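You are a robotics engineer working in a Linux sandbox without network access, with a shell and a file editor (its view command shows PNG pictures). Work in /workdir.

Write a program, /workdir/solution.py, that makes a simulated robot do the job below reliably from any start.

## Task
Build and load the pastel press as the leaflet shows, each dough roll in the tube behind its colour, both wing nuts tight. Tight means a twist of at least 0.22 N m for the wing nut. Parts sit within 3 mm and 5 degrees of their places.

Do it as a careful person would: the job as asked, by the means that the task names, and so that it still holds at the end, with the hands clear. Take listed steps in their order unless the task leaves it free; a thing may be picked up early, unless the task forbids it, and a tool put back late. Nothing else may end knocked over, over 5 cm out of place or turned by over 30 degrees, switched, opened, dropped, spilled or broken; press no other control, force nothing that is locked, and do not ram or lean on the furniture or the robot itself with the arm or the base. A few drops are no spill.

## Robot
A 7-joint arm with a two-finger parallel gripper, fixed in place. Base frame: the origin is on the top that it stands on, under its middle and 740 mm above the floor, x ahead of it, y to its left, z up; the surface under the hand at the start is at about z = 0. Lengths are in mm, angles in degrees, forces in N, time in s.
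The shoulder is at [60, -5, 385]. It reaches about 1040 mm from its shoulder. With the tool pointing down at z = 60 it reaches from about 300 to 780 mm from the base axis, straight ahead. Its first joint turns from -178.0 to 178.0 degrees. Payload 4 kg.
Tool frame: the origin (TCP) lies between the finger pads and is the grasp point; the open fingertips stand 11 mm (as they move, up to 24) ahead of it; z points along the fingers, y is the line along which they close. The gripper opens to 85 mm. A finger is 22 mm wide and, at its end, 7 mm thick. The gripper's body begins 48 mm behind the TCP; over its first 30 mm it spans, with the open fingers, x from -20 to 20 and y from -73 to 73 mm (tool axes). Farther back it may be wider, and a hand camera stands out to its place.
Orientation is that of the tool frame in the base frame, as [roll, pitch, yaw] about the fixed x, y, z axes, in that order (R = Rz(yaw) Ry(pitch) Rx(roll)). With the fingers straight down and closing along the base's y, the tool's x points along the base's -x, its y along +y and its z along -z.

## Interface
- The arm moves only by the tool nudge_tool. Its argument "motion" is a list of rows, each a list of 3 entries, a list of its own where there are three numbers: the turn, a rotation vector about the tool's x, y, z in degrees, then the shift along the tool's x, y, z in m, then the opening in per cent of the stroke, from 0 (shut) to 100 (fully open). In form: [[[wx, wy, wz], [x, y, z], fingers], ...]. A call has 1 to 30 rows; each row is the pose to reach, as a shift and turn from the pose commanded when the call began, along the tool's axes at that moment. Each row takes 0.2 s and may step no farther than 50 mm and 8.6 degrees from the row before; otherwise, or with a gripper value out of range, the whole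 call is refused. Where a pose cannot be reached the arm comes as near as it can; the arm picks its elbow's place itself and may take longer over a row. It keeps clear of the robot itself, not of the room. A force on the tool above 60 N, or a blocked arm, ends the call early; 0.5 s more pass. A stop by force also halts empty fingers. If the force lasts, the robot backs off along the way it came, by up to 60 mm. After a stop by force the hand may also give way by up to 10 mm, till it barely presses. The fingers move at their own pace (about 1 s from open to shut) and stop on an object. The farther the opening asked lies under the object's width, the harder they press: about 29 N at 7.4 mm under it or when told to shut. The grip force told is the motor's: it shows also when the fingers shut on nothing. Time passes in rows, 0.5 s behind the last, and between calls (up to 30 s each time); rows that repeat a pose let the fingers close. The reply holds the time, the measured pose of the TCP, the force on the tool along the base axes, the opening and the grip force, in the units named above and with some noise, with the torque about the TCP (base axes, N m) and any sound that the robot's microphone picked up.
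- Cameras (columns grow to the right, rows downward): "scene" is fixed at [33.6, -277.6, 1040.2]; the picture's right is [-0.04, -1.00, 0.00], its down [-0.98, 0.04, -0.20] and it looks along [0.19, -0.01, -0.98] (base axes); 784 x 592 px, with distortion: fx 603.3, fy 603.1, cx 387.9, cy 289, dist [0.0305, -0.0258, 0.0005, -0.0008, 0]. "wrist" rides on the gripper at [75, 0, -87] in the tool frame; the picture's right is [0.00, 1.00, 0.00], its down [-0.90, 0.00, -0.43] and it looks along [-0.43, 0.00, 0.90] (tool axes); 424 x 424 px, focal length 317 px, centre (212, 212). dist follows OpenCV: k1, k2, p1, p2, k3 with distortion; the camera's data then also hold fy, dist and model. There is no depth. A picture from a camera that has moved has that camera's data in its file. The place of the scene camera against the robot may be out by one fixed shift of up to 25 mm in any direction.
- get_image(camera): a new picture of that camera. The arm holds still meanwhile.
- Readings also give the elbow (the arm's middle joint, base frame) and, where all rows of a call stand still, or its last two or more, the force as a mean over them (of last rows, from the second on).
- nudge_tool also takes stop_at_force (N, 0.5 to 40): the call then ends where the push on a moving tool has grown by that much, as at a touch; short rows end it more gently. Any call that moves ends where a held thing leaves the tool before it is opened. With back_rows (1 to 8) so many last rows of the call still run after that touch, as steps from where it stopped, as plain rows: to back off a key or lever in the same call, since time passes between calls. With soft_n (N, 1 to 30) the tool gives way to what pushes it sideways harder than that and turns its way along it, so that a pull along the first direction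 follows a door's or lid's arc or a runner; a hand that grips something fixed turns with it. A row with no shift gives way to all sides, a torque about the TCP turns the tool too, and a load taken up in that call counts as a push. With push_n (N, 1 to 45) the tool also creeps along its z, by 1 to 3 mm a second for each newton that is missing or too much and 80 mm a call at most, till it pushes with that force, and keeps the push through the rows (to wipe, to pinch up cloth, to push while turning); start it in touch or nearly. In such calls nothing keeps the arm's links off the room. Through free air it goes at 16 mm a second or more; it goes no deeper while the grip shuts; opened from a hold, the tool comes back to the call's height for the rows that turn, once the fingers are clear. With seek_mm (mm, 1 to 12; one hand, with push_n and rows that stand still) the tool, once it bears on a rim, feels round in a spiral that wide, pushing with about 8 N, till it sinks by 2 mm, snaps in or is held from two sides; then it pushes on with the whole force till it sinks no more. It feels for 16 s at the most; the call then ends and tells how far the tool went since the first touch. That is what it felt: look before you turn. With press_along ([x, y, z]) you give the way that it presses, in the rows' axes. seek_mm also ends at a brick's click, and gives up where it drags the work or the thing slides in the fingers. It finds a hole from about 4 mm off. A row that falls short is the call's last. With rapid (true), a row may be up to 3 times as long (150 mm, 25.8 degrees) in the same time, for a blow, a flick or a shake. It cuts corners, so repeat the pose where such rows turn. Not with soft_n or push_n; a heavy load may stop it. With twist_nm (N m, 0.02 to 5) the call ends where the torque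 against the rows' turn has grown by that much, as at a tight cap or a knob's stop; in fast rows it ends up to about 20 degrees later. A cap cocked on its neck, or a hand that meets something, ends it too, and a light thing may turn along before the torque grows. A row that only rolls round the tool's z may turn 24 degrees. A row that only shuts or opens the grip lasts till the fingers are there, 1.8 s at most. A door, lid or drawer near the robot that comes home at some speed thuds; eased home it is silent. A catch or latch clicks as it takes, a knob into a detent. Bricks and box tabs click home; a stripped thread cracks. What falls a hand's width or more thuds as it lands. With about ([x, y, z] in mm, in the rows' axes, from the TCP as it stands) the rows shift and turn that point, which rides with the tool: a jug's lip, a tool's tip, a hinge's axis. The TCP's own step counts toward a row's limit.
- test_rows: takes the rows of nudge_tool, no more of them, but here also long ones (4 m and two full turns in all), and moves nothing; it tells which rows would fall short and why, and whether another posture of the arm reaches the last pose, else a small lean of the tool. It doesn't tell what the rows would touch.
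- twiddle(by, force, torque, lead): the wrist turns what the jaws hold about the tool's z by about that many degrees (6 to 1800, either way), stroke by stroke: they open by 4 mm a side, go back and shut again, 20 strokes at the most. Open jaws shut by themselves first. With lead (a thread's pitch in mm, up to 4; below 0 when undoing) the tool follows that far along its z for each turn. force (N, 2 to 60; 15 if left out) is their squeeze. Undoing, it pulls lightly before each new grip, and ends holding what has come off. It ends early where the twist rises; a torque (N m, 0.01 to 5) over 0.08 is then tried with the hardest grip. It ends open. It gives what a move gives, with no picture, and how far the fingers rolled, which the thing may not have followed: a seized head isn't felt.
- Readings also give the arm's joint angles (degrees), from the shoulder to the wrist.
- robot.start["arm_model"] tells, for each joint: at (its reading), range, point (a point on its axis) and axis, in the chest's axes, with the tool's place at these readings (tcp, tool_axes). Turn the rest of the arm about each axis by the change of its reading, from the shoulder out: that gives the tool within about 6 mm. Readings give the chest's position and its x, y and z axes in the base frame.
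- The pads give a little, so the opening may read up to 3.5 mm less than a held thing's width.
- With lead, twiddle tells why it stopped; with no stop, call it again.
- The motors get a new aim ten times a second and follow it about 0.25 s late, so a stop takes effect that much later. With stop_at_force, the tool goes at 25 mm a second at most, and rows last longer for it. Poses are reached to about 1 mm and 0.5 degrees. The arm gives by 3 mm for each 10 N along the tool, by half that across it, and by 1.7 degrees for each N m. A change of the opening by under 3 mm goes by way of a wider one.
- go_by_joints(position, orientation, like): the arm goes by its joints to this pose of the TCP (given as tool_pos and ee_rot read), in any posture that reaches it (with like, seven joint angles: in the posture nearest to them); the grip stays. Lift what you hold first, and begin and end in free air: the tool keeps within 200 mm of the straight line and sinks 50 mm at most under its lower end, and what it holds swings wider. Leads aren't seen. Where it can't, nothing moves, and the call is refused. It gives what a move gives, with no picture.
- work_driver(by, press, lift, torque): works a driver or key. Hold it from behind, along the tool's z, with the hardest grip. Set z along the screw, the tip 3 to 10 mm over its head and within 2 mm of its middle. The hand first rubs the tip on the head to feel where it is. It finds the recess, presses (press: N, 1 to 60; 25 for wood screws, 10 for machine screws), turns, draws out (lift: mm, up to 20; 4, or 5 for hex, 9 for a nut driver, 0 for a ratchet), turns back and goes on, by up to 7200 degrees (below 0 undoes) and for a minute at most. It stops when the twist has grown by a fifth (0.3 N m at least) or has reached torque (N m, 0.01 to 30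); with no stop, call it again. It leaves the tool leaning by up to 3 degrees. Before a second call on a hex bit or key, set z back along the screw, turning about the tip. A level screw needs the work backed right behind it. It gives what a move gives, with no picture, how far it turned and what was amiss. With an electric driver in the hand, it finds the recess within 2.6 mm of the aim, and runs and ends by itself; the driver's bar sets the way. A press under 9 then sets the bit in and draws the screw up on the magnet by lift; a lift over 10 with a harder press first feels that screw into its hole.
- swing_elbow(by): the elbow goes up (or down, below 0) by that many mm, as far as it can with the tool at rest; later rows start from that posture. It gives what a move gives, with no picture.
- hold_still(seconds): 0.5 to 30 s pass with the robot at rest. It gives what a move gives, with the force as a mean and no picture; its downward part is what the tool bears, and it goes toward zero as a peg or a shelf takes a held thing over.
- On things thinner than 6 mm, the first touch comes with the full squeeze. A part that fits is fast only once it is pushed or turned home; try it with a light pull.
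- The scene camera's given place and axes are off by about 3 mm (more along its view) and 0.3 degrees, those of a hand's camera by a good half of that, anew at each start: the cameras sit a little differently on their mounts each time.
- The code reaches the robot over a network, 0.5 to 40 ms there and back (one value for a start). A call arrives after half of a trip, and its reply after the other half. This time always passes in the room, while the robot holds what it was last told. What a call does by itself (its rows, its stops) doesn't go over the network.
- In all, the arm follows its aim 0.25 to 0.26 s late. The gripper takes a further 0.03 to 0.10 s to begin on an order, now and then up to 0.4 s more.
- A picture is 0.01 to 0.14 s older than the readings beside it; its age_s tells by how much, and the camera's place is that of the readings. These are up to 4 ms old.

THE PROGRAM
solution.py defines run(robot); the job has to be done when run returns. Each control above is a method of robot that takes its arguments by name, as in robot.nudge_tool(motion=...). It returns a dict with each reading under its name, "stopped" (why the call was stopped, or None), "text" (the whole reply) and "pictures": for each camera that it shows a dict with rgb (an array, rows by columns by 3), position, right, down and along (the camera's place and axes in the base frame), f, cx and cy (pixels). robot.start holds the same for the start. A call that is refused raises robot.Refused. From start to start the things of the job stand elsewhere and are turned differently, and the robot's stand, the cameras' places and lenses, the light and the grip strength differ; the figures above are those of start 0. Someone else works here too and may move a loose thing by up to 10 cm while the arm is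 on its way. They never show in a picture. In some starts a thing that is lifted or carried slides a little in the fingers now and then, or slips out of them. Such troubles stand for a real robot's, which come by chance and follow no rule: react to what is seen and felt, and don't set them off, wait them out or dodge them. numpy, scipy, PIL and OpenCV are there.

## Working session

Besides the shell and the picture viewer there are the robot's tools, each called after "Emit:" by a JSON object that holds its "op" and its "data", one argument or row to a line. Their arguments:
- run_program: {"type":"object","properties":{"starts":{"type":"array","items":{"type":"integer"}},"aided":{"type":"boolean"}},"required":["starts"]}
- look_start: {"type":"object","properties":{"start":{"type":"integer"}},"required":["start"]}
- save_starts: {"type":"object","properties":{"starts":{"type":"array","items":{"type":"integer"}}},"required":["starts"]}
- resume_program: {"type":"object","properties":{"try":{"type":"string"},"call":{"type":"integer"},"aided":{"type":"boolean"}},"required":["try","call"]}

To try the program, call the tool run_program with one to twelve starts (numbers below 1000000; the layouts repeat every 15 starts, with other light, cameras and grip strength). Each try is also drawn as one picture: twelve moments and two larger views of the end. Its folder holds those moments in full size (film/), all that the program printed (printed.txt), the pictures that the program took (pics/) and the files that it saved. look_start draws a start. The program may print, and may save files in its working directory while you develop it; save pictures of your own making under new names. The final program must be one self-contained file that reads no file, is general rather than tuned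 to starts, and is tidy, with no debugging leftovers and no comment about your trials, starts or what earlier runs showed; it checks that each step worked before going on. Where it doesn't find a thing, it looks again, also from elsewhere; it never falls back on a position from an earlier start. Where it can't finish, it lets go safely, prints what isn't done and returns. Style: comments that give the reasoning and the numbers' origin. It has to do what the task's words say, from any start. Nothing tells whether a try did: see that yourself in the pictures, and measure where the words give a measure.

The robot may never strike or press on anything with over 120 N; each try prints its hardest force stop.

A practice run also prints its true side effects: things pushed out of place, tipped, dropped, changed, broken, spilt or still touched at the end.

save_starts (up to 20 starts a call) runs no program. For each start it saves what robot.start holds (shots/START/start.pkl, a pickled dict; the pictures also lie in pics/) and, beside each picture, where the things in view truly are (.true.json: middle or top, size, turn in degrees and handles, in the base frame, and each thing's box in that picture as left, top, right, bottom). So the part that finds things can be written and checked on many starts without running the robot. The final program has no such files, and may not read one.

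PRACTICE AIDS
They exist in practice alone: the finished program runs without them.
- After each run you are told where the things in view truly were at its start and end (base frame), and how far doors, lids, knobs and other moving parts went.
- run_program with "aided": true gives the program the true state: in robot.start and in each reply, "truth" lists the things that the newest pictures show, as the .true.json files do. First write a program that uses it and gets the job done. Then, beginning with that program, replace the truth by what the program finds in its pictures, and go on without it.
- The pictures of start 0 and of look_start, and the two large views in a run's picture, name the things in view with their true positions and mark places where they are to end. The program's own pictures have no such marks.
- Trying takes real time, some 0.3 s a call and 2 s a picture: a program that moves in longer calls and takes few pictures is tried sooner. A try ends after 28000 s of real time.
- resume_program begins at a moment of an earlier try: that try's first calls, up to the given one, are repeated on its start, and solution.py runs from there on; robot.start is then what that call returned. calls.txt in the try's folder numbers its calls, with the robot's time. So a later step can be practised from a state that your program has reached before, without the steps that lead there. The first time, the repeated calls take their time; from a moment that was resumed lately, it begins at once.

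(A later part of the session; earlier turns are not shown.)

```bash
cd /workdir && cat src/75_gripping.py src/80_handling.py
```

```text
# ---------------------------------------------------------------------------
# Gripping: which grip lets the hand take a part here and leave it there.
# ---------------------------------------------------------------------------

HOVER = 65.0            # this far back from a grip, the part is in the middle of the picture
LIFT = 28.0             # takes any part clear of the rack, or of what it leans on
# Costs of grips count about one for each degree that the hand leans at both ends of the way.
EASY = 60.0
DETOUR = 25.0           # setting a part down on the way to change the grip


class Face:
    """Where the pads bear on a part: either side of it along y, on a patch of its x and z.

    The fingers stay over floor, to clear the table and the part's seat. They are asked to close
    by squeeze more than the width. Long parts may be held off their middle by the offsets.
    """

    def __init__(self, width, half, z, floor, squeeze=8.0, offsets=(0,), yaw=0):
        self.width, self.floor, self.squeeze, self.offsets, self.yaw = width, floor, squeeze, offsets, yaw
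        self.middle = np.array([0, 0, np.mean(z)])
        patch = np.meshgrid(np.linspace(-half, half, 7), [0], np.linspace(z[0] + 0.5, z[1] - 0.5, 12))
        self.patch = np.stack(patch, -1).reshape(-1, 3)

    def grip(self, tilt, floors):
        """The tool's pose, leaning by tilt, that has most of the patch on the pads, and that share."""
        tip, axes = fingertip(self.width), turn(Y, 180 - tilt)[:3, :3]
        spots = np.array([(x, 0, tip - depth) for depth in range(2, 15) for x in range(-8, 9, 2)])
        origins = self.middle - spots @ axes.T
        on_pad = (self.patch - origins[:, None]) @ axes
        shares = ((np.abs(on_pad[..., 0]) < PAD_HALF + 0.5) & (on_pad[..., 2] < tip)).mean(1)
        corners = origins[:, None] + np.array([(-PAD_HALF, 0, tip), (PAD_HALF, 0, tip)]) @ axes.T
        for up, level in floors:
            shares *= (corners @ up).min(1) >= level
        best = np.argmax(shares - 0.004 * np.abs(spots[:, 0]) + 0.002 * spots[:, 2])
        return pose(origins[best], axes), shares[best]


# A part goes into the press held by its first face. The second only gets it out of a corner.
FACES = {
    SLAB: [Face(50, 11, (5, 16), 5.5, offsets=range(-60, 61, 15))],
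    BLOCK: [Face(44, 11, (4, 22), 4, offsets=range(-72, 73, 18))],
    BAR: [Face(30, 11, (3, 16), 3, offsets=range(-72, 73, 18))],
    TUBE: [Face(22, 2, (36, 55), 28)],
    ROLL: [Face(15, 2, (20, 38), 18, squeeze=4.5)],     # about 12 N, so as not to dent it
    RAM: [Face(22, 2, (26, 40), 20), Face(15, 2, (3, 21), 3)],
    NUT: [Face(22, 2, (1, NUT_HEIGHT), 2.5), Face(48, 2, (11, 20), 11.5, yaw=90)],
}


def twins(model, T):
    """Poses in which a part fills the same space; a lying one keeps its y level."""
    if not model.is_round:
        return [T, T @ turn(Z, 180)]
    if abs(T[2, 2]) > 0.9:
        return [T @ turn(Z, spin) for spin in range(0, 360, 15)]
    T = T @ turn(Z, heading(-T[2, :2]))
    return [T] if model is RAM else [T, T @ shift(0, 0, model.size[2]) @ turn(X, 180)]


class Seat:
    """Where a part is to go: at an offset from a holder, into which it slides for the last entry mm.

    It is let go drop mm short of there. A seat in the press has the part that belongs in it, and
    may have a hidden part as its floor.
    """

    def __init__(self, holder, offset, model=None, entry=0.0, drop=0.0, colour=None, floor=None):
        self.holder, self.offset, self.entry, self.drop, self.floor = holder, offset, entry, drop, floor
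        self.part = model and Thing(model, self.T, colour)

    @property
    def T(self):
        return self.holder.T @ self.offset

    def raised(self, height):
        """The motion that takes the part from its seat to that height over it."""
        return pose(self.holder.T[:3, 2] * height)


class Grip:
    """A way to take a part: the part's pose, the tool's pose in it, and how far to open for it."""

    def __init__(self, face, T, G, opening):
        self.face, self.T, self.G, self.opening = face, T, G, opening


class Planner:
    def __init__(self, arm, room):
        self.arm, self.room = arm, room
        self.memory = {}        # of costs, while nothing in the room changes
        self.failed = []        # poses of the tool at which a grip came to nothing

    def remembered(self, cost, thing, face, tool, G, *more):
        key = cost, thing, tool.round(3).tobytes(), G.round(3).tobytes()
        if key not in self.memory:
            self.memory[key] = cost(thing, face, tool, G, *more)
        return self.memory[key]

    def strain(self, T):
        """A cost for leaning, for a slanting view, and for joints near their limits."""
        lean = angle_between(T[:3, 2], -Z)
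        slack = self.room.kinematics.slack(T) if lean < 62 else 0
        if slack <= 0:
            return np.inf
        return 0.6 * lean + 0.2 * angle_between(T[:3, :3] @ MOUNT[:3, 2], -Z) + 0.6 * max(20 - slack, 0)

    def crowding(self, tool, load, *but):
        """A cost for things close beside the hand; what is just under the fingers doesn't count."""
        return 3 * max(9 - self.room.gap(shift(0, 0, 7) @ tool, load, *but), 0)

    def pick_cost(self, thing, face, tool, G):
        """The cost of gripping with the tool there, and the opening to come with."""
        room, carried = self.room, Load(face.width, thing, G)
        lifted = [shift(0, 0, height) @ tool for height in (0, LIFT / 2, LIFT)]
        if room.free(lifted, Load(face.width), 0.8, thing):
            approach = [tool @ shift(0, 0, -back) for back in (0, 10, 24, 42, HOVER)]
            for play, cost in ((7.0, 0), (3.5, 8)):
                load = Load(face.width + 2 * play)
                if room.free(approach, load, 1.5) and room.way_up(approach[-1], load) and room.way_up(lifted[-1], carried):
                    cost += 25 * sum(np.abs(np.r_[difference(tool, T)]).max() < 5 for T in self.failed)
                    return cost + self.crowding(tool, load, thing), face.width + 2 * play
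        return np.inf, None

    def place_cost(self, thing, face, tool, G, seat):
        """The cost of leaving the thing in its seat with the tool there."""
        room, opened = self.room, Load(face.width + 9)
        descent = [seat.raised(height) @ tool for height in np.linspace(seat.drop, seat.entry + LIFT, 6)]
        retreat = [descent[0] @ shift(0, 0, -back) for back in (0, 10, 24, 45)]
        if (room.free(descent, Load(face.width), 0.8, thing) and room.free(retreat, opened, 0.8, thing)
                and room.way_up(descent[-1], Load(face.width, thing, G)) and room.way_up(retreat[-1], opened)):
            return self.crowding(descent[0], opened, thing)
        return np.inf

    def best_place(self, thing, face, G, seat, limit=np.inf):
        """The best twin of the seated pose for that grip, as (cost, turn from the seat), if under the limit."""
        best = limit, None
        # A leaning hand feels its way into a seat less well than an upright one.
        options = [(1.5 * self.strain(seat.raised(seat.drop) @ T @ G), T) for T in twins(thing.model, seat.T)]
        for cost, T in sorted(options, key=lambda option: option[0]):
            if cost >= best[0]:
                break
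            cost += self.remembered(self.place_cost, thing, face, T @ G, G, seat)
            if cost < best[0]:
                best = cost, inverse(seat.T) @ T
        return best

    def grips(self, model, face, stances, rough):
        """Grips that keep the fingers off the ground in these poses of the part, with their costs."""
        floors = []
        for T in stances:
            up = twins(model, T)[0][2, :3]
            floor = min(face.floor, 3.5) if rough and not model.is_round and face.yaw == 0 else face.floor
            floors.append((Z, floor) if up[2] > 0.9 else (up, (model.surface @ up).min() + 2))
        tilts = (0, 10, 20, 30, 38, 45, 52, 65, 80, 90, 105, 120, 130, 140, 150, 180) if model.is_round else range(-48, 49, 8)
        # Just to be moved, a flat part may be taken with the pads a little askew on its sides.
        rolls = (0, -6, 6, -10, 10) if rough and model.radius > 40 else (0,)
        for tilt in tilts:
            known = []
            # On uneven ground the fingers have to stay higher.
            for more in (0, 2.5, 5):
                G, share = face.grip(tilt, [(up, level + more) for up, level in floors])
                if share < 0.4 or any(np.allclose(G, other) for other in known):
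                    continue
                known.append(G)
                for offset, roll, flip in product(face.offsets, rolls[:1 if more else None],
                                                  (0, 180) if model.is_round and tilt % 180 else (0,)):
                    askew = shift(offset, 0, 3.5 + face.width / 2 * np.sin(np.radians(abs(roll)))) @ turn(X, roll)
                    H = turn(Z, face.yaw) @ askew @ shift(0, 0, -3.5) @ G @ turn(Z, flip)
                    blind = not rough and not self.shows_slip(model, H)
                    yield 25 * (1 - share) + more + 0.35 * abs(offset) + 5 * abs(roll) + 30 * blind, H

    def shows_slip(self, model, G):
        """Whether the camera sees an end or a hole of the part in that grip, which tell how far it slid."""
        camera = Camera(G @ MOUNT, self.arm.lens.focal, self.arm.lens.centre, self.arm.lens.size)
        points = model.points[(np.abs(model.tangents[:, 0]) < 0.7) & (model.points[:, 2] > model.size[2] - 1)]
        # The fingers and the palm hide what lies beyond the grip.
        ahead = apply(inverse(G), points)[:, 0] > -PAD_HALF
        return model.radius < 40 or (ahead & camera.inside(camera.project(points), 15)).sum() >= 8

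    def plan(self, thing, seat, limit=np.inf):
        """The best grip to take the thing to the seat with, as (cost, grip), if under the limit."""
        model, rough = thing.model, seat.holder is self.room.board
        best, poses, goals = (limit, None), twins(model, thing.T), twins(model, seat.raised(seat.drop) @ seat.T)
        options = []
        for face in FACES[model][:None if rough else 1]:
            for cost, G in self.grips(model, face, (thing.T, seat.T), rough):
                # A nut is turned about the tool's own axis.
                if cost < limit and (rough or model is not NUT or G[2, 2] < -0.9999):
                    least = 1.5 * min(self.strain(T @ G) for T in goals)
                    if cost + least < limit:
                        picks = sorted(((self.strain(T @ G), T) for T in poses), key=lambda pick: pick[0])
                        options.append((cost + least + picks[0][0], cost, least, face, G, picks))
        for bound, cost, least, face, G, picks in sorted(options, key=lambda option: option[0]):
            if bound >= best[0]:
                break
            placing = None
            for strain, T in picks:
                if cost + strain + (placing or least) >= best[0]:
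                    break
                picking, opening = self.remembered(self.pick_cost, thing, face, T @ G, G)
                if opening:
                    placing = placing or self.best_place(thing, face, G, seat)[0]
                    total = cost + strain + picking + placing
                    total += 0.01 * np.abs(self.room.kinematics.joints(T @ G) - self.arm.joints).max()
                    if total < best[0]:
                        best = total, Grip(face, T, G, opening)
        return best

    def spots(self, thing, rest, period):
        """Seats on the bare table or board with plenty of room round them, the handiest first."""
        room, model = self.room, thing.model
        places = Map(room.board.T, (-520, 521), (-280, 121), 20).places.reshape(-1, 3)
        solids = room.fixed[:len(STAND)] + room.fixed[-1:] + room.solids(thing, room.board)
        free = np.min([s.distance(places * (1, 1, 0) + z * Z) for s in solids for z in (14, 80)], 0)
        # The arm is at its ease 450 mm from its shoulder.
        out = np.linalg.norm((places - room.kinematics.shoulder)[:, :2], axis=1)
        costs = np.abs(out - 450) + 0.15 * np.linalg.norm(places - thing.middle, axis=1) - 2 * np.minimum(free, model.radius + 70)
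        taken = []
        for place in places[np.argsort(costs)[:300]]:
            if len(taken) < 5 and all(np.linalg.norm(place - other) > 70 for other in taken):
                seats = []
                for yaw in range(0, period or 1, 30):
                    T = flat_pose(*place[:2], 0, heading(place) + yaw) @ rest
                    points = apply(T, model.surface)
                    rim = np.vstack([points + apply(turn(Z, a), 12 * X) for a in range(0, 360, 90)])
                    levels = room.levels(rim, thing)
                    points += levels.max() * Z
                    if (np.ptp(levels) < 0.5 and levels.max() < BOARD_TOP + 2 and room.clutter.is_bare(rim).all()
                            and min(s.distance(points).min() for s in solids) > 25):
                        seats.append(Seat(room.board, inverse(room.board.T) @ shift(0, 0, levels.mean()) @ T))
                taken += [place] * bool(seats)
                yield from seats

    def onward(self, thing, stop, seat, limit):
        """The cost of going on from a stop to the seat; a part that lies there may be stood up first."""
        here, thing.T = thing.T, stop.T
        cost = self.plan(thing, seat, limit)[0]
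        if abs(stop.T[2, 2]) < 0.9:
            cost = min(cost, self.detour(thing, seat, STANCES[thing.model][0], cost)[0])
        thing.T = here
        return cost

    def detour(self, thing, seat, stance, limit):
        """The best stop on the table in that stance, as (cost, grip, stop), if under the limit."""
        best = limit, None, None
        for n, stop in enumerate(self.spots(thing, *stance)):
            if best[0] < DETOUR + EASY and best[1] or n >= (6 if best[0] < np.inf else 24):
                break
            # Setting a part down on the table asks for no precision, so that leg counts less.
            first, grip = self.plan(thing, stop, (best[0] - DETOUR) / 0.3)
            if grip:
                first = DETOUR + 0.3 * first
                cost = first + self.onward(thing, stop, seat, best[0] - first)
                if cost < best[0] - 1:
                    best = cost, grip, stop
        return best

    def choose(self, thing, seat):
        """(cost, grip, where to): the seat, or a stop on the table where the grip can be changed."""
        self.memory = {}
        best = *self.plan(thing, seat), seat
        # The wrist turns a part over by a quarter at a time, so a ram on its head is laid down first.
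        for stance in STANCES[thing.model]:
            if best[0] > EASY and stance[0][2, 2] > -0.9 and (best[2] is seat):
                best = min(best, self.detour(thing, seat, stance, best[0]), key=lambda option: option[0])
        return best


# ---------------------------------------------------------------------------
# Handling: taking a part up, and leaving it on the table or in the press.
# ---------------------------------------------------------------------------

# Where a part is aimed at each attempt, in mm from its seat: a hole takes it from about 1.3 mm off.
# The first number is along the camera's view, where the measures are least sure.
ATTEMPTS = ((0, 0), (0, 0), (1.2, 0), (-1.2, 0), (0, 1.2), (0, -1.2))
SEATED = 2.2            # by touch a part's height is known this well; the lowest rim is 4 mm high


def apart(A, B):
    """How far two poses differ at most, in mm or degrees."""
    return np.abs(np.r_[difference(A, B)]).max()


class Handler:
    def __init__(self, scout, planner):
        self.scout, self.planner, self.finder = scout, planner, scout.finder
        self.hand, self.arm, self.room = scout.hand, scout.arm, scout.room

    def pick(self, thing, grip):
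        """Takes the thing up. False if a last look shows it elsewhere, so that the grip has to be chosen anew."""
        arm, hand, face = self.arm, self.hand, grip.face
        thing.T = grip.T
        hover = grip.T @ grip.G @ shift(0, 0, -HOVER)
        arm.set_fingers(grip.opening)
        hand.travel(hover)
        view = hand.picture()
        score = self.finder.refine([view], thing, (7, 5, 3, 2, 1.5, 1.5))
        note('hover', thing, score, np.r_[difference(grip.T, thing.T)], truly(thing))  #dev
        show('hover', view, [thing])  #dev
        if score < SURE:
            thing.T = grip.T
            self.scout.confirm(thing)
        tool = thing.T @ grip.G
        if apart(tool, grip.T @ grip.G) > 2.5:
            return False
        if score < SURE:
            hand.travel(hover)
        self.planner.failed.append(tool)        # till it has worked
        hand.go(tool @ shift(0, 0, -45))
        if not (hand.feel(tool @ shift(0, 0, -4), 5, 5) and hand.feel(tool, 5, 2)):
            raise Trouble(f"the hand met something on its way to the {thing}")
        # Closing centres the part between the pads and turns it flat against them; other misses stay.
        (x, _, z), (_, tilt, _) = difference(tool, arm.T)
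        arm.set_fingers(face.width - face.squeeze)
        note('closed', arm.opening, arm.force, np.r_[difference(tool, arm.T)])  #dev
        hand.held, hand.grip, hand.face = thing, grip.G @ shift(x, 0, z) @ turn(Y, tilt), face
        hand.bumped = False
        if not (hand.holding() and arm.opening < face.width + 3 and hand.see_grip(hand.picture(), lifted=False)):
            hand.let_go()
            raise Trouble(f"the fingers didn't close right on the {thing}")
        # The heaviest part weighs 8 N.
        if not hand.feel(shift(0, 0, LIFT) @ arm.aim, 25, 5):
            hand.let_go()
            raise Trouble(f"the {thing} is caught on something")
        note('lifted', arm.opening, arm.force, arm.torque)  #dev
        self.planner.failed.pop()
        return True

    def set_down(self, stop, twin):
        """Leaves the held part at a stop on the table, by touch."""
        hand, thing = self.hand, self.hand.held
        hand.travel(stop.raised(LIFT) @ stop.T @ twin @ hand.grip)
        hand.see_grip(hand.picture())
        home = stop.T @ twin @ hand.grip
        if hand.feel(stop.raised(8) @ home, 2.5, 3):
            hand.feel(stop.raised(-6) @ home, 2.5, 1)
        note('set down', np.r_[difference(home, self.arm.T)], self.arm.force)  #dev
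        thing.T = stop.T @ twin
        hand.let_go()

    def put_aside(self):
        """Sets the held part down wherever and however that is easiest."""
        hand, thing = self.hand, self.hand.held
        self.planner.memory, best = {}, (np.inf, None, None)
        for stance in STANCES[thing.model]:
            for stop in islice(self.planner.spots(thing, *stance), 12):
                stop.drop = 4       # in case it has slid up between the fingers
                cost, twin = self.planner.best_place(thing, hand.face, hand.grip, stop, best[0])
                if twin is not None:
                    best = cost, stop, twin
        if best[1] is None:
            raise Trouble(f"there is no place to set the {thing} down")
        self.set_down(*best[1:])

    def vantage(self, over):
        """The pose near that one from which the camera sees most of the press past the held part."""
        hand, base = self.hand, self.room.press[0]
        ahead, aside = unit(over[:3, 0] * (1, 1, 0)), unit(over[:3, 1] * (1, 1, 0))
        steps = [(x, y) for x in (0, 30) for y in (-55, 55)] if hand.held.model.radius > 40 else []
        load, best = hand.load(), (-1, over)
        for T in [over] + [pose(x * ahead + y * aside + 15 * Z) @ over for x, y in steps]:
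            if self.room.free([T], load, 10):
                camera = hand.camera(T)
                points = apply(base.T, BASE.contour(apply(inverse(base.T), camera.eye))[0])
                best = max(best, (camera.sees(points, self.room.solids(hand.held)).sum(), T), key=lambda entry: entry[0])
        return best[1]

    def aim(self, seat, twin):
        """Measures the held part and its seat in one picture, so that the camera's errors cancel."""
        hand, holder, thing = self.hand, seat.holder, self.hand.held
        before = hand.grip
        for is_last in (False, True):
            hand.travel(self.vantage(seat.raised(seat.entry + LIFT) @ seat.T @ twin @ hand.grip))
            view = hand.picture()
            if not hand.see_grip(view):
                raise Trouble(f"the {thing} doesn't lie right in the fingers")
            if self.scout.see_press(view) or is_last:
                break
            self.scout.measure_press()
        if holder.model is not BASE:
            # The block has half a millimetre of play on the studs, and a tube as much in the block.
            T = fit([view], holder.model, holder.T, (0.8, 0.8, 0.05, 0.03, 0.03, 0.3),
                    self.room.solids(holder, thing), (3, 2, 1.5, 1.5))
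            note('holder', np.r_[difference(holder.T, T)])  #dev
            holder.T = T
        show('aim', view, self.room.press)  #dev
        tool = seat.T @ twin @ hand.grip
        if apart(before, hand.grip) > 3 and self.planner.place_cost(thing, hand.face, tool, hand.grip, seat) == np.inf:
            raise Trouble(f"the {thing} has turned in the fingers")

    def height(self, seat, home):
        """How far the held part is over its seat, if it is seated with the tool at home."""
        return (self.arm.T - home)[:3, 3] @ seat.holder.T[:3, 2]

    def descend(self, seat, home, stages):
        """Goes down by stages (height, force, mm a row); False if the part met something."""
        return all(self.hand.feel(seat.raised(height) @ home, force, step)
                   for height, force, step in stages if height < self.height(seat, home) - 0.5)

    def lower(self, seat, home):
        """Lets the held part down into its seat by touch and leaves it there; False if it is stopped short."""
        arm, thing, up = self.arm, self.hand.held, seat.holder.T[:3, 2]
        # Slowly past the rim, faster along the way in, and slowly to the floor.
        stages = [(seat.entry + 3, 4, 3), (seat.entry - 4, 3, 0.6), (max(seat.drop, 4), 5, 3), (seat.drop or -6, 4, 1)]
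        self.hand.go(seat.raised(seat.entry + 15) @ home)
        untouched = self.descend(seat, home, stages)
        # A roll is too soft to be rubbed round a rim.
        if not untouched and self.height(seat, home) > seat.drop + SEATED and thing.model is not ROLL:
            note('blocked', self.height(seat, home), arm.force)  #dev
            arm.yield_to([(0 * Z, 0 * Z)] * 3, push_n=8, seek_mm=3, press_along=list(-up @ arm.T[:3, :3]))
            self.hand.mind_the_part()
            height = self.height(seat, home)
            note('seek', height, arm.stopped, np.r_[difference(seat.raised(height) @ home, arm.T)])  #dev
            if SEATED < height < seat.entry - 2:
                home = pose(arm.T[:3, 3] - height * up, home[:3, :3])
                untouched = self.descend(seat, home, stages)
        note('down', self.height(seat, home), untouched, arm.force, np.r_[difference(home, arm.T)][:2])  #dev
        if self.height(seat, home) < seat.drop + SEATED and (seat.drop or not untouched):
            self.hand.let_go()
            return True
        self.hand.go(seat.raised(seat.entry + LIFT - self.height(seat, home)) @ arm.aim, 6)
        if untouched:
            self.room.forget(seat.floor)
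            raise Trouble(f"there is nothing under the {thing}")
        return False

    def insert(self, seat, twin, enter):
        """Brings the held part into its seat by the motion enter, measuring anew after each miss."""
        hand, thing = self.hand, self.hand.held
        for attempt, (x, y) in enumerate(ATTEMPTS):
            if attempt == 2:
                self.scout.measure_press()
            self.aim(seat, twin)
            home = seat.T @ twin @ hand.grip
            if enter(seat, pose(apply(turn(Z, heading(home[:3, 1]) + 90), (x, y, 0))) @ home):
                return
            hand.bumped = True
        raise Trouble(f"the {thing} doesn't go in")
```

```bash
cd /workdir && cat src/85_nuts.py; cat dev/g2.py dev/state.py dev/sub.py dev/n.sh
```

```text
# ---------------------------------------------------------------------------
# The wing nuts: started by the hub, then turned by the wings' tips.
# ---------------------------------------------------------------------------

CAUGHT = 4.0            # how far a nut is on its stud after the first turn, give or take 1 mm
SNUG = 0.12             # N m: four times the scatter of the readings, so a sure sign of the bar
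TIGHT = 0.34            # N m: what is asked, and four times that scatter on top
ROUND_WINGS = 58.0      # an opening at which the fingers pass the wings' tips, 48 mm apart


class Screwer:
    def __init__(self, handler):
        self.handler, self.scout = handler, handler.scout
        self.hand, self.arm, self.room = handler.hand, handler.arm, handler.room
        self.rolled = 0.0       # from the pose in which the last joint is in the middle of its range

    def face(self, seat):
        """Turns a nut's seat so that the hand can go half a turn either way from it."""
        upright = turn(Y, 180)
        seat.offset = inverse(seat.holder.T) @ self.room.kinematics.centred(seat.T @ upright) @ upright

    def roll_to(self, angle):
        calls = int(abs(angle - self.rolled) / 180 + 0.99)
        for left in range(calls, 0, -1):
            self.rolled += self.arm.roll((angle - self.rolled) / left, 22)

    def thread(self, seat, home):
        """Turns the held nut onto its stud and leaves it there; False if the thread doesn't take it."""
        arm, hand, handler = self.arm, self.hand, self.handler
        # A good turn passes the thread's start wherever that is. It begins half a turn back.
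        hand.go(seat.raised(seat.entry + 20) @ home)
        self.rolled = 0
        self.roll_to(-195)
        home = seat.T @ turn(Z, -self.rolled) @ inverse(seat.T) @ home
        hand.go(seat.raised(seat.entry + 15) @ home)
        if not handler.descend(seat, home, [(seat.entry + 3, 3, 3), (-4, 3, 1)]):
            note('on stud', handler.height(seat, home), arm.force, arm.joints[[2, 6]])  #dev
            for _ in range(3):
                self.rolled += arm.roll(128, 13, push_n=4, twist_nm=SNUG + 0.03)
                note('threading', self.rolled, handler.height(seat, home), arm.force, arm.torque, arm.joints[[2, 6]], arm.stopped and arm.stopped[:40])  #dev
                hand.mind_the_part()
                if arm.stopped:
                    self.roll_to(-195)      # it runs hard, so it sits askew and is undone again
                    break
            # Pushing has left the arm's order 1.5 mm too deep; that is taken back first.
            arm.yield_to([(0 * Z, -1.5 * Z)] * 3)
        # A light pull tells whether the thread holds it.
        is_held = not hand.feel(arm.aim @ shift(0, 0, -9), 5, 0.6)
        note('pulled', is_held, handler.height(seat, home))  #dev
        if is_held:
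            seat.offset = seat.offset @ turn(Z, -self.rolled)
            hand.let_go()
        else:
            hand.go(seat.raised(seat.entry + LIFT - handler.height(seat, home)) @ arm.aim, 6)
        self.roll_to(0)
        return is_held

    def come_round(self, nut):
        """Brings the open fingers down round a nut. Gives the tool's pose in the base's frame."""
        hand, base = self.hand, self.room.press[0]
        # The fingertips stay 6 mm over the bar, and so beside the wings all the way down.
        x, y, _ = apply(inverse(base.T), nut.T[:3, 3])
        place = base.T @ shift(x, y, BAR_TOP + 6 + fingertip(NUT.size[0])) @ turn(Y, 180)
        place = inverse(base.T) @ self.room.kinematics.centred(place)
        self.arm.set_fingers(ROUND_WINGS)
        hand.travel(base.T @ place @ shift(0, 0, -HOVER))
        if not self.scout.see_press(hand.picture()):
            self.scout.measure_press()
            hand.travel(base.T @ place @ shift(0, 0, -HOVER))
        if not hand.feel(base.T @ place, 5, 5):
            raise Trouble("the hand met something on its way to a wing nut")
        self.rolled = 0
        return place

    def leave(self, place):
        self.arm.set_fingers(ROUND_WINGS)
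        self.roll_to(0)
        self.hand.go(self.room.press[0].T @ place @ shift(0, 0, -45))

    def feels(self, nut):
        """Whether the fingers find a nut on that stud; steel on steel is hard to see."""
        place = self.come_round(nut)
        self.arm.set_fingers(13)
        is_there = self.arm.opening > 17
        self.leave(place)
        return is_there

    def take_wings(self, nut, place, degrees):
        """Grips the nut by its wing tips, so that a stroke that long lies about the middle of the wrist's range."""
        base = self.room.press[0]
        # The pads close along the tool's y.
        wings, first = heading((inverse(base.T @ place) @ nut.T)[:3, 0]) - 90, -90 - degrees / 2
        self.roll_to((wings - first) % 180 + first)
        self.hand.go(base.T @ place @ turn(Z, self.rolled))
        self.arm.set_fingers(28)

    def count(self, nut, place, turned):
        """Notes a turn of the hand, and so of the nut."""
        self.rolled += turned
        # Pads that miss the tips shut to 28 mm and drive the wings with their edges, 46 degrees on.
        wings = heading((place @ turn(Z, self.rolled + (90 if self.arm.opening > 40 else 136)))[:3, 0])
        height = BAR_TOP + PITCH * (self.to_go(nut) - turned) / 360
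        nut.T = self.room.press[0].T @ flat_pose(*place[:2, 3], height, wings)

    def to_go(self, nut):
        """How many degrees the nut has to turn till it meets the bar."""
        return 360 * (apply(inverse(self.room.press[0].T), nut.T[:3, 3])[2] - BAR_TOP) / PITCH

    def screw(self, nut, degrees, step):
        """Turns a nut that far in strokes, step degrees a row; True if it got snug before."""
        arm, base = self.arm, self.room.press[0]
        place, is_snug = self.come_round(nut), False
        while degrees > 5 and not is_snug:
            # A call has 30 rows, two of which hold the last pose.
            stroke = min(degrees, 28 * step, 180)
            self.take_wings(nut, place, stroke)
            closed, width = arm.T, arm.opening
            turned = arm.roll(stroke, step, twist_nm=SNUG)
            note('stroke', turned, width, arm.opening, arm.force, arm.torque[2], arm.joints[[2, 6]], (arm.T - closed)[:3, 3], arm.stopped and arm.stopped[:40])  #dev
            is_snug, degrees = "torque" in (arm.stopped or ""), degrees - max(turned, 20)
            if turned > 150 and min(width, arm.opening) > 40:
                # Half a turn carries the gripping tool to the stud's other side: the stud is midway.
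                miss = (arm.T + closed)[:3, 3] / 2 - (base.T @ place)[:3, 3]
                self.room.move_press(pose(0.7 * miss * (1, 1, 0)) @ base.T)
            self.count(nut, place, turned)
            arm.set_fingers(ROUND_WINGS)
        self.leave(place)
        return is_snug

    def pull_up(self, nut):
        """Turns a snug nut till it takes the full twist. Gives how far that was; inf if it didn't.

        A stop by torque comes late and then pulls back, so the twist is read at rest between small steps.
        """
        arm, place = self.arm, self.come_round(nut)
        self.take_wings(nut, place, 30)
        turned, twist = 0.0, 0.0
        for _ in range(40):
            # On a seated nut a degree adds 0.3 N m at the most.
            turned += arm.roll(np.clip((TIGHT - twist) / 0.3, 0.4, 1.2), 2)
            twist = -arm.torque @ arm.T[:3, 2]
            note('fine', turned, twist, arm.opening, arm.force)  #dev
            if twist > TIGHT:
                break
        self.count(nut, place, turned)
        self.leave(place)
        return turned if twist > TIGHT else np.inf

    def tighten(self, nuts):
        """Runs both nuts down to just over the bar, then tightens them in turn.

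        The bar lies on the rams, between the studs: one nut tightened alone would tip it.
        """
        for nut in nuts:
            # The count is unsure by 1 mm, or 240 degrees; a fast stroke must not meet the bar.
            if self.to_go(nut) > 450:
                self.screw(nut, self.to_go(nut) - 420, 15)
        loose = list(nuts)
        for _ in range(9):
            loose = [nut for nut in loose if not self.screw(nut, 168, 3)]
        note('snug', [round(self.to_go(nut)) for nut in nuts])  #dev
        if loose or max(map(self.to_go, nuts)) > 3 * 360 / PITCH:
            raise Trouble("the wing nuts don't come down on the bar")
        # They are done once one is found still tight after the other was pulled up.
        turns = []
        for nut in nuts * 5:
            turns.append(self.pull_up(nut))
            if len(turns) > 2 and turns[-2] < np.inf and turns[-1] < 4:
                return
        raise Trouble("the wing nuts don't get tight")
import sys; sys.path.insert(0,'/workdir/dev')
from state import *
for n in range(15,30):
    job=job_for(n); r=job.room; b=r.press[0]; s=job.slider; T0=b.T; t0=time.time()
    print(n%15,s.slacks(b.T).round(0))
    for _ in range(4):
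        if s.slacks(b.T).min()>CRAMPED: break
        plans=((stud,move,s.stud_grip(stud,move)) for stud,move in islice(s.drags(),12))
        plan=next((p for p in plans if p[2] is not None),None)
        if plan is None: print('   none'); break
        G=inverse(b.T)@plan[2]; r.move_press(s.dragged(b.T,*plan[:2]))
        print('   ',plan[0],plan[1].round(0),'z',G[2,3].round(),'lean %.0f'%angle_between(G[:3,2],-Z),'->',s.slacks(b.T).round(0),'moved',np.r_[difference(T0,b.T)][[0,1,5]].round(0),'%.0fs'%(time.time()-t0))
import sys; sys.path.insert(0,'/workdir/dev')
from f1 import *
import lib
class FakeRobot:
    def __init__(s,st): s.start=st
BY={m.name:m for m in (BOARD,RACK,BASE,SLAB,BLOCK,BAR,TUBE,ROLL,RAM,NUT)}
def job_for(n):
    d=glob.glob(f'runs/00[89]_start{n}')[0]; st,views,truth=load(d)
    job=Job(FakeRobot(st)); room=job.room; f=f'dev/cache/{n}.pkl'
    try:
        B,things=L(f); room.set_board(B)
        room.things+=[Thing(BY[m],T,c) for m,T,c in things]
        room.rack=next(t for t in room.things if t.model is RACK); room.press=[t for t in room.things if t.model is BASE]
    except FileNotFoundError:
        room.set_board(find_board(views)); job.scout.take_stock(views,0.45); job.scout.take_stock(views,0.3)
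        pickle.dump((room.board.T,[(t.model.name,t.T,t.colour) for t in room.things if t is not room.board]),open(f,'wb'))
    room.set_clutter(Clutter(views,room))
    return job
if __name__=='__main__':
    for n in sys.argv[1:]: print(n,[(m.name,c) for m,c in job_for(n).scout.missing()])
def sub(f,a,b,n=1):
    p='/workdir/src/'+f; s=open(p).read()
    assert s.count(a)>=1,(f,a)
    assert n==0 or s.count(a)==n,(f,a,s.count(a))
    open(p,'w').write(s.replace(a,b))
def tail(f,start,new):
    p='/workdir/src/'+f; s=open(p).read(); open(p,'w').write(s[:s.index(start)]+new)
def span(f,start,end,new):
    p='/workdir/src/'+f; s=open(p).read(); i=s.index(start); open(p,'w').write(s[:i]+new+s[s.index(end,i):])
#!/bin/bash
# n.sh run from to : compact notes
awk -v a=$2 -v b=$3 '$1+0>=a && $1+0<=b' runs/$1/notes.txt | grep -v "^ \[" | sed 's/ t[0-9]* / /; s/  */ /g; s/\[ /[/g; s/ \]/]/g; s/-0\. /0 /g; s/-0\.\]/0]/g' | cut -c1-${4:-150}
```

```bash
cd /workdir && python3 dev/g2.py; cat src/30_vision.py
```

```text
0 [-12.  -7.  -6.  -1.   1.   5.]
    92.0 [ 16. -89.   0.] z 75.0 lean 40 -> [20. 25.  0.  5. 52. 56.] moved [29. 51. 23.] 1s
    -92.0 [ 15. -26.   0.] z 75.0 lean 40 -> [28. 32. 16. 20. 53. 57.] moved [31. 67. 14.] 2s
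1 [56. 60. 14. 19. 63. 63.]
2 [57. 60. 15. 19. 63. 63.]
3 [52. 52. 49. 49. 53. 53.]
4 [25. 29. 48. 52. 15. 19.]
5 [43. 46. -1.  3. 67. 68.]
    -92.0 [  7. -39.   0.] z 75.0 lean 40 -> [56. 59. 19. 23. 67. 67.] moved [ 14. -17.  12.] 1s
6 [41. 43. 38. 38. 35. 39.]
7 [39. 39. 23. 28. 42. 42.]
8 [58. 58. 53. 53. 62. 61.]
9 [26. 26. 25. 25. 28. 28.]
10 [40. 44. 40. 40. 34. 37.]
11 [36. 40. 22. 27. 62. 66.]
12 [ -6.  -2. -43. -36.  37.  40.]
    -92.0 [90.  0.  0.] z 75.0 lean 40 -> [24. 27. 12. 16. 40. 40.] moved [ 34. -32.  29.] 1s
13 [27. 30. 22. 25. 46. 49.]
14 [ 6. 11. -7. -2. 33. 38.]
    -92.0 [ 38. -14.   0.] z 75.0 lean 40 -> [18. 23. 15. 19. 37. 42.] moved [ 12. -18.  12.] 1s
# ---------------------------------------------------------------------------
# Seeing: a part's edges are projected into the pictures and its pose is moved
# till they lie on the edges found there.
# ---------------------------------------------------------------------------

# Ranges of the three tone values for each colour, once the camera's cast is taken out.
TONES = {
    "green": ((3.2, 5.6), (-0.26, -0.11), (-0.2, 0.03)),      # the table, and the press base
    "board": ((3.8, 5.6), (0.04, 0.15), (-0.3, -0.12)),
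    "rack": ((3.8, 5.6), (0.16, 0.26), (-0.42, -0.24)),
    "walnut": ((3.4, 5.1), (0.17, 0.32), (-0.2, -0.06)),
    "white": ((4.85, 5.6), (-0.03, 0.04), (-0.07, 0.03)),
    "pale": ((3.8, 5.6), (-0.04, 0.08), (-0.12, 0.06)),       # white, in the shade of a tube
    "steel": ((4.35, 5.6), (-0.06, 0.04), (-0.06, 0.08)),
    "black": ((2.0, 4.45), (-0.06, 0.05), (-0.05, 0.1)),
    "brass": ((2.8, 5.4), (0.08, 0.7), (-2.5, -0.6)),
    "yellow": ((3.6, 5.4), (0.15, 0.38), (-1.2, -0.62)),
    "blue": ((3.0, 5.2), (-0.4, -0.05), (0.5, 1.2)),
    "brown": ((3.2, 5.0), (0.45, 0.8), (-0.4, -0.12)),
}
TONE_BLUR = np.array([0.12, 0.03, 0.04], np.float32)
TABLE_TONE = np.array([0, -0.17, -0.10])
DOUGH = ("yellow", "blue", "brown", "white")


class Camera:
    """A pinhole camera at a pose, with the solids of the hand in front of it."""

    def __init__(self, T, focal, centre, size, hand=()):
        self.T, self.focal, self.centre, self.size, self.hand = T, focal, centre, size, list(hand)

    @property
    def eye(self):
        return self.T[:3, 3]

    def project(self, points):
        p = (points - self.eye) @ self.T[:3, :3]
        return p[..., :2] / np.maximum(p[..., 2:], 1.0) * self.focal + self.centre

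    def ray(self, pixels):
        p = (np.asarray(pixels, float) - self.centre) / self.focal
        return np.concatenate([p, np.ones_like(p[..., :1])], -1) @ self.T[:3, :3].T

    def on_level(self, pixels, z):
        d = self.ray(pixels)
        return self.eye + d * (z - self.eye[2]) / np.minimum(d[..., 2:], -1e-3)

    def inside(self, pixels, border=3):
        return ((pixels > border) & (pixels < self.size - 1 - border)).all(-1)

    def sees(self, points, others=()):
        """Which points are in the picture and hidden neither by the hand nor by other solids."""
        seen = self.inside(self.project(points))
        if not seen.any():
            return seen
        # Only solids that reach into the cone from the eye round the points can hide any.
        rays = unit(points[seen] - self.eye)
        middle = unit(rays.mean(0))
        cone = np.arccos(min((rays @ middle).min(), 1))
        for solids, grow in ((self.hand, 1.5), (others, -0.4)):
            for solid in solids:
                to = solid.T[:3, 3] - self.eye
                far = np.sqrt(to @ to)
                if far < solid.radius + 3 or np.arccos(to @ middle / far * 0.999999) < cone + np.arcsin((solid.radius + 3) / far):
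                    seen[seen] = solid.crossing(points[seen], self.eye, grow) == 0
        return seen


class View(Camera):
    """A picture, freed of distortion, with its camera."""

    def __init__(self, picture):
        u, _, vt = np.linalg.svd(np.c_[picture["right"], picture["down"], picture["along"]])
        self.given = pose(picture["position"], u @ vt)
        rgb = picture["rgb"]
        focal = np.array([picture["f"], picture.get("fy", picture["f"])])
        centre = np.array([picture["cx"], picture["cy"]]) - 0.5    # counted from a pixel's middle
        super().__init__(self.given, focal, centre, np.array(rgb.shape[1::-1]))
        if "dist" in picture:
            K = np.array([[focal[0], 0, centre[0]], [0, focal[1], centre[1]], [0, 0, 1]])
            rgb = cv2.undistort(rgb, K, np.array(picture["dist"], float))
        self.rgb = rgb.astype(np.float32)
        self.smooth = cv2.GaussianBlur(self.rgb, (0, 0), 0.6)
        # Tone: the log of the brightness, and the logs of red and of blue over green.
        log = np.log(self.smooth + 8)
        self.tone = np.dstack([log.mean(2), log[..., 0] - log[..., 1], log[..., 2] - log[..., 1]])
        self.likenesses = {}

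    @property
    def tool(self):
        """The tool's pose when a picture of the hand camera was taken."""
        return self.given @ inverse(MOUNT)

    def remove_cast(self, cast):
        """Takes the camera's tint out of the tones; an overexposed pixel has lost some or all of it already."""
        overexposed = self.smooth.max(2, keepdims=True) > 250
        self.tone -= np.where(overexposed, np.clip(self.tone, np.minimum(cast, 0), np.maximum(cast, 0)), cast)
        self.likenesses = {}

    def likeness(self, colours):
        """For each pixel, 0 to 1: how much it looks like one of these colours."""
        if colours not in self.likenesses:
            maps = []
            for low, high in (np.array(TONES[colour], np.float32).T for colour in colours):
                beyond = np.maximum(np.maximum(low - self.tone, self.tone - high), 0) / TONE_BLUR
                maps.append(np.exp(-0.5 * np.square(beyond).sum(2)))
            self.likenesses[colours] = np.max(maps, 0)
        return self.likenesses[colours]

    def cover(self, solids):
        """The pixels that these solids cover."""
        mask = np.zeros(self.size[::-1], np.uint8)
        for solid in solids:
            points = solid.outline()
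            points = points[(points - self.eye) @ self.T[:3, 2] > 10]
            if len(points) > 2:
                corners = np.round(self.project(points) * 8).astype(np.int32)
                cv2.fillConvexPoly(mask, cv2.convexHull(corners), 1, shift=3)
        return mask

    def sample(self, pixels, image=None):
        """The image's values at an array of pixel places."""
        image = self.smooth if image is None else image
        flat = pixels.reshape(-1, 2).astype(np.float32)
        # remap takes maps with sides under 32768 only, so the list is folded.
        folded = np.pad(flat, ((0, -len(flat) % 512 + 512), (0, 0))).reshape(-1, 512, 2)
        values = cv2.remap(image, folded, None, cv2.INTER_LINEAR, borderMode=cv2.BORDER_REPLICATE)
        return values.reshape(-1, *image.shape[2:])[:len(flat)].reshape(pixels.shape[:-1] + image.shape[2:])

    def contour(self, model, T, others=()):
        """The visible edge points of a part, with their pixels and normals in the picture."""
        points, tangents = model.contour(apply(inverse(T), self.eye))
        points, tangents = apply(T, points), tangents @ T[:3, :3].T
        seen = self.sees(points, [s.moved(T) for s in model.solids] + list(others))
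        points, tangents = points[seen], tangents[seen]
        pixels = self.project(points)
        along = self.project(points + 0.1 * tangents) - pixels
        # An edge seen nearly end-on is crowded into few pixels and has no direction.
        scale = 0.1 * self.focal[0] / np.linalg.norm(points - self.eye, axis=1)
        keep = np.linalg.norm(along, axis=1) > 0.3 * scale
        along = unit(along[keep])
        return points[keep], pixels[keep], np.c_[-along[:, 1], along[:, 0]]

    def find_edges(self, pixels, normals, reach):
        """Offset in pixels along each normal to the nearest clear edge, and its weight (0 to 1)."""
        steps = np.arange(-np.ceil(reach) - 1.5, np.ceil(reach) + 1.6, 0.5)
        sideways = normals[:, ::-1] * (1, -1)
        grid = pixels[:, None] + steps[:, None] * normals[:, None]
        left, mid, right = (self.sample(grid + s * sideways[:, None]) for s in (-1, 0, 1))
        profile = (left + mid + right) / 3
        across = np.linalg.norm(profile[:, 2:] - profile[:, :-2], axis=2)
        lengthwise = np.linalg.norm(right - left, axis=2)[:, 1:-1] / 2
        # A step counts against the local brightness, as edges in shade are fainter.
        floor = 2.0 + 0.025 * profile[:, 1:-1].mean(2)
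        before, here, after = across[:, :-2], across[:, 1:-1], across[:, 2:]
        steps, floor, lengthwise = steps[2:-2], floor[:, 1:-1], lengthwise[:, 1:-1]
        clear = (here >= before) & (here > after) & (here > floor) & (lengthwise < 0.6 * here)
        strength = clear * here / (here + 2 * floor)
        best = np.argmax(strength * np.exp(-0.5 * (steps / (0.8 * reach)) ** 2), axis=1)
        i = np.arange(len(best)), best
        bend = np.minimum(before[i] - 2 * here[i] + after[i], -1e-6)
        return steps[best] + np.clip(0.25 * (before[i] - after[i]) / bend, -0.25, 0.25), strength[i]

    def slopes(self, points, normals):
        """How many pixels each point moves along its normal per mm along the base axes."""
        p = (points - self.eye) @ self.T[:3, :3]
        n = normals * self.focal / p[:, 2:]
        return np.c_[n, -(n * p[:, :2]).sum(1) / p[:, 2]] @ self.T[:3, :3].T


def colour_cast(views):
    """The tint that the camera and the light add, judged by the table: the greenest large area."""
    tones = np.vstack([view.tone[::4, ::4].reshape(-1, 3) for view in views])
    tones = tones[(tones[:, 0] > 3.6) & (np.abs(tones[:, 2] - TABLE_TONE[2]) < 0.35)]
    table = np.percentile(tones[:, 1], 12)
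    for _ in range(3):
        near = tones[np.abs(tones[:, 1] - table) < 0.05]
        table = np.median(near[:, 1])
    return ((np.median(near, 0) - TABLE_TONE) * (0, 1, 1)).astype(np.float32)


def edge_equations(view, model, T, others, reach, pivot):
    """Rows that tie a small shift and turn of the part about the pivot to the edges' offsets."""
    points, pixels, normals = view.contour(model, T, others)
    offsets, weights = view.find_edges(pixels, normals, reach)
    slopes = view.slopes(points, normals)
    return np.c_[slopes, np.radians(np.cross(points - pivot, slopes))], offsets, weights


def robust_solve(A, b, weights, stiffness, pull, scale):
    """Least squares with a prior, in which rows far off by the scale count little."""
    x = np.zeros(A.shape[1])
    for _ in range(4):
        # Edge points scatter by about 0.3 pixel and neighbours err alike: 0.6 pixel each.
        w = weights / (1 + ((b - A @ x) / scale) ** 2) ** 2 / 0.6 ** 2
        H = (A * w[:, None]).T @ A + stiffness
        x = np.linalg.solve(H, A.T @ (w * b) + pull)
    return x, H


def moved_about(T, pivot, step):
    return pose(pivot + step[:3]) @ turn(step[3:]) @ pose(-pivot) @ T


def support(views, model, T, others=()):
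    """The share of the part's visible edge points that lie on an edge, and their number."""
    hits = []
    for view in views:
        _, pixels, normals = view.contour(model, T, others)
        offsets, weights = view.find_edges(pixels, normals, 1.0)
        hits.append(np.minimum(weights / 0.5, 1) * np.exp(-0.5 * (offsets / 0.9) ** 2))
    hits = np.concatenate(hits)
    return hits.sum() / (len(hits) + 5), len(hits)


def fit(views, model, T, spread, others=(), reaches=(5, 3, 2, 1.5, 1.5), axes=np.eye(3), pivot=None):
    """The part's pose that best fits the views.

    spread holds how far the pose may be from T: mm along and degrees about the given axes.
    """
    pivot = apply(T, model.middle) if pivot is None else pivot
    frame = np.kron(np.eye(2), axes)
    stiffness = frame @ np.diag(1 / np.square(np.array(spread, float))) @ frame.T
    total = np.zeros(6)
    for reach in reaches:
        now = moved_about(T, pivot, total)
        rows = [edge_equations(v, model, now, others, reach, pivot + total[:3]) for v in views]
        A, b, w = (np.concatenate(part) for part in zip(*rows))
        total += robust_solve(A, b, w, stiffness, -stiffness @ total, 0.6 * reach)[0]
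    return moved_about(T, pivot, total)


def fit_tall(views, model, T, spread, others):
    """The best fit of the press and its support, begun from several tilts.

    A degree of tilt moves the studs' ends by 2.4 mm, which takes them out of the edges' reach.
    """
    tilts = [(0, 0)] + [(1.4 * math.cos(a), 1.4 * math.sin(a)) for a in np.arange(6) * math.pi / 3]
    foot = apply(T, PLATE_TOP * Z)
    fits = [fit(views, model, moved_about(T, foot, np.r_[0, 0, 0, tilt, 0]), spread, others) for tilt in tilts]
    return max(((T, support(views, model, T, others)[0]) for T in fits), key=lambda entry: entry[1])


def calibrate(views, things, spreads):
    """The hand camera's true pose against its given one, from parts seen from several sides.

    The parts' poses and the camera's are fitted together; views and things are updated.
    """
    # The mount is off by about 2 mm and 0.2 degrees.
    spread = np.concatenate([[2.5, 2.5, 2.5, 0.3, 0.3, 0.3]] + list(spreads))
    stiffness = np.diag(1 / np.square(spread))
    starts, pivots = [t.T for t in things], [t.middle for t in things]
    total = np.zeros(len(spread))
    for reach in (5, 4, 3, 2, 1.5, 1.5, 1.5):
        rows = []
        for view in views:
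            for i, thing in enumerate(things):
                others = [s for t in things if t is not thing for s in t.solids()]
                J, b, w = edge_equations(view, thing.model, thing.T, others, reach, thing.middle)
                A = np.zeros((len(b), len(total)))
                A[:, 6 * i + 6:6 * i + 12] = J
                # Moving the camera shows like moving the part the other way.
                about_eye = J[:, 3:] + np.radians(np.cross(thing.middle - view.eye, J[:, :3]))
                A[:, :6] = -np.c_[J[:, :3] @ view.T[:3, :3], about_eye @ view.T[:3, :3]]
                rows.append((A, b, w))
        A, b, w = (np.concatenate(part) for part in zip(*rows))
        total += robust_solve(A, b, w, stiffness, -stiffness @ total, 0.6 * reach)[0]
        correction = pose(total[:3]) @ turn(total[3:6])
        for view in views:
            view.T = view.given @ correction
        for i, thing in enumerate(things):
            thing.T = moved_about(starts[i], pivots[i], total[6 * i + 6:6 * i + 12])
    return correction
```

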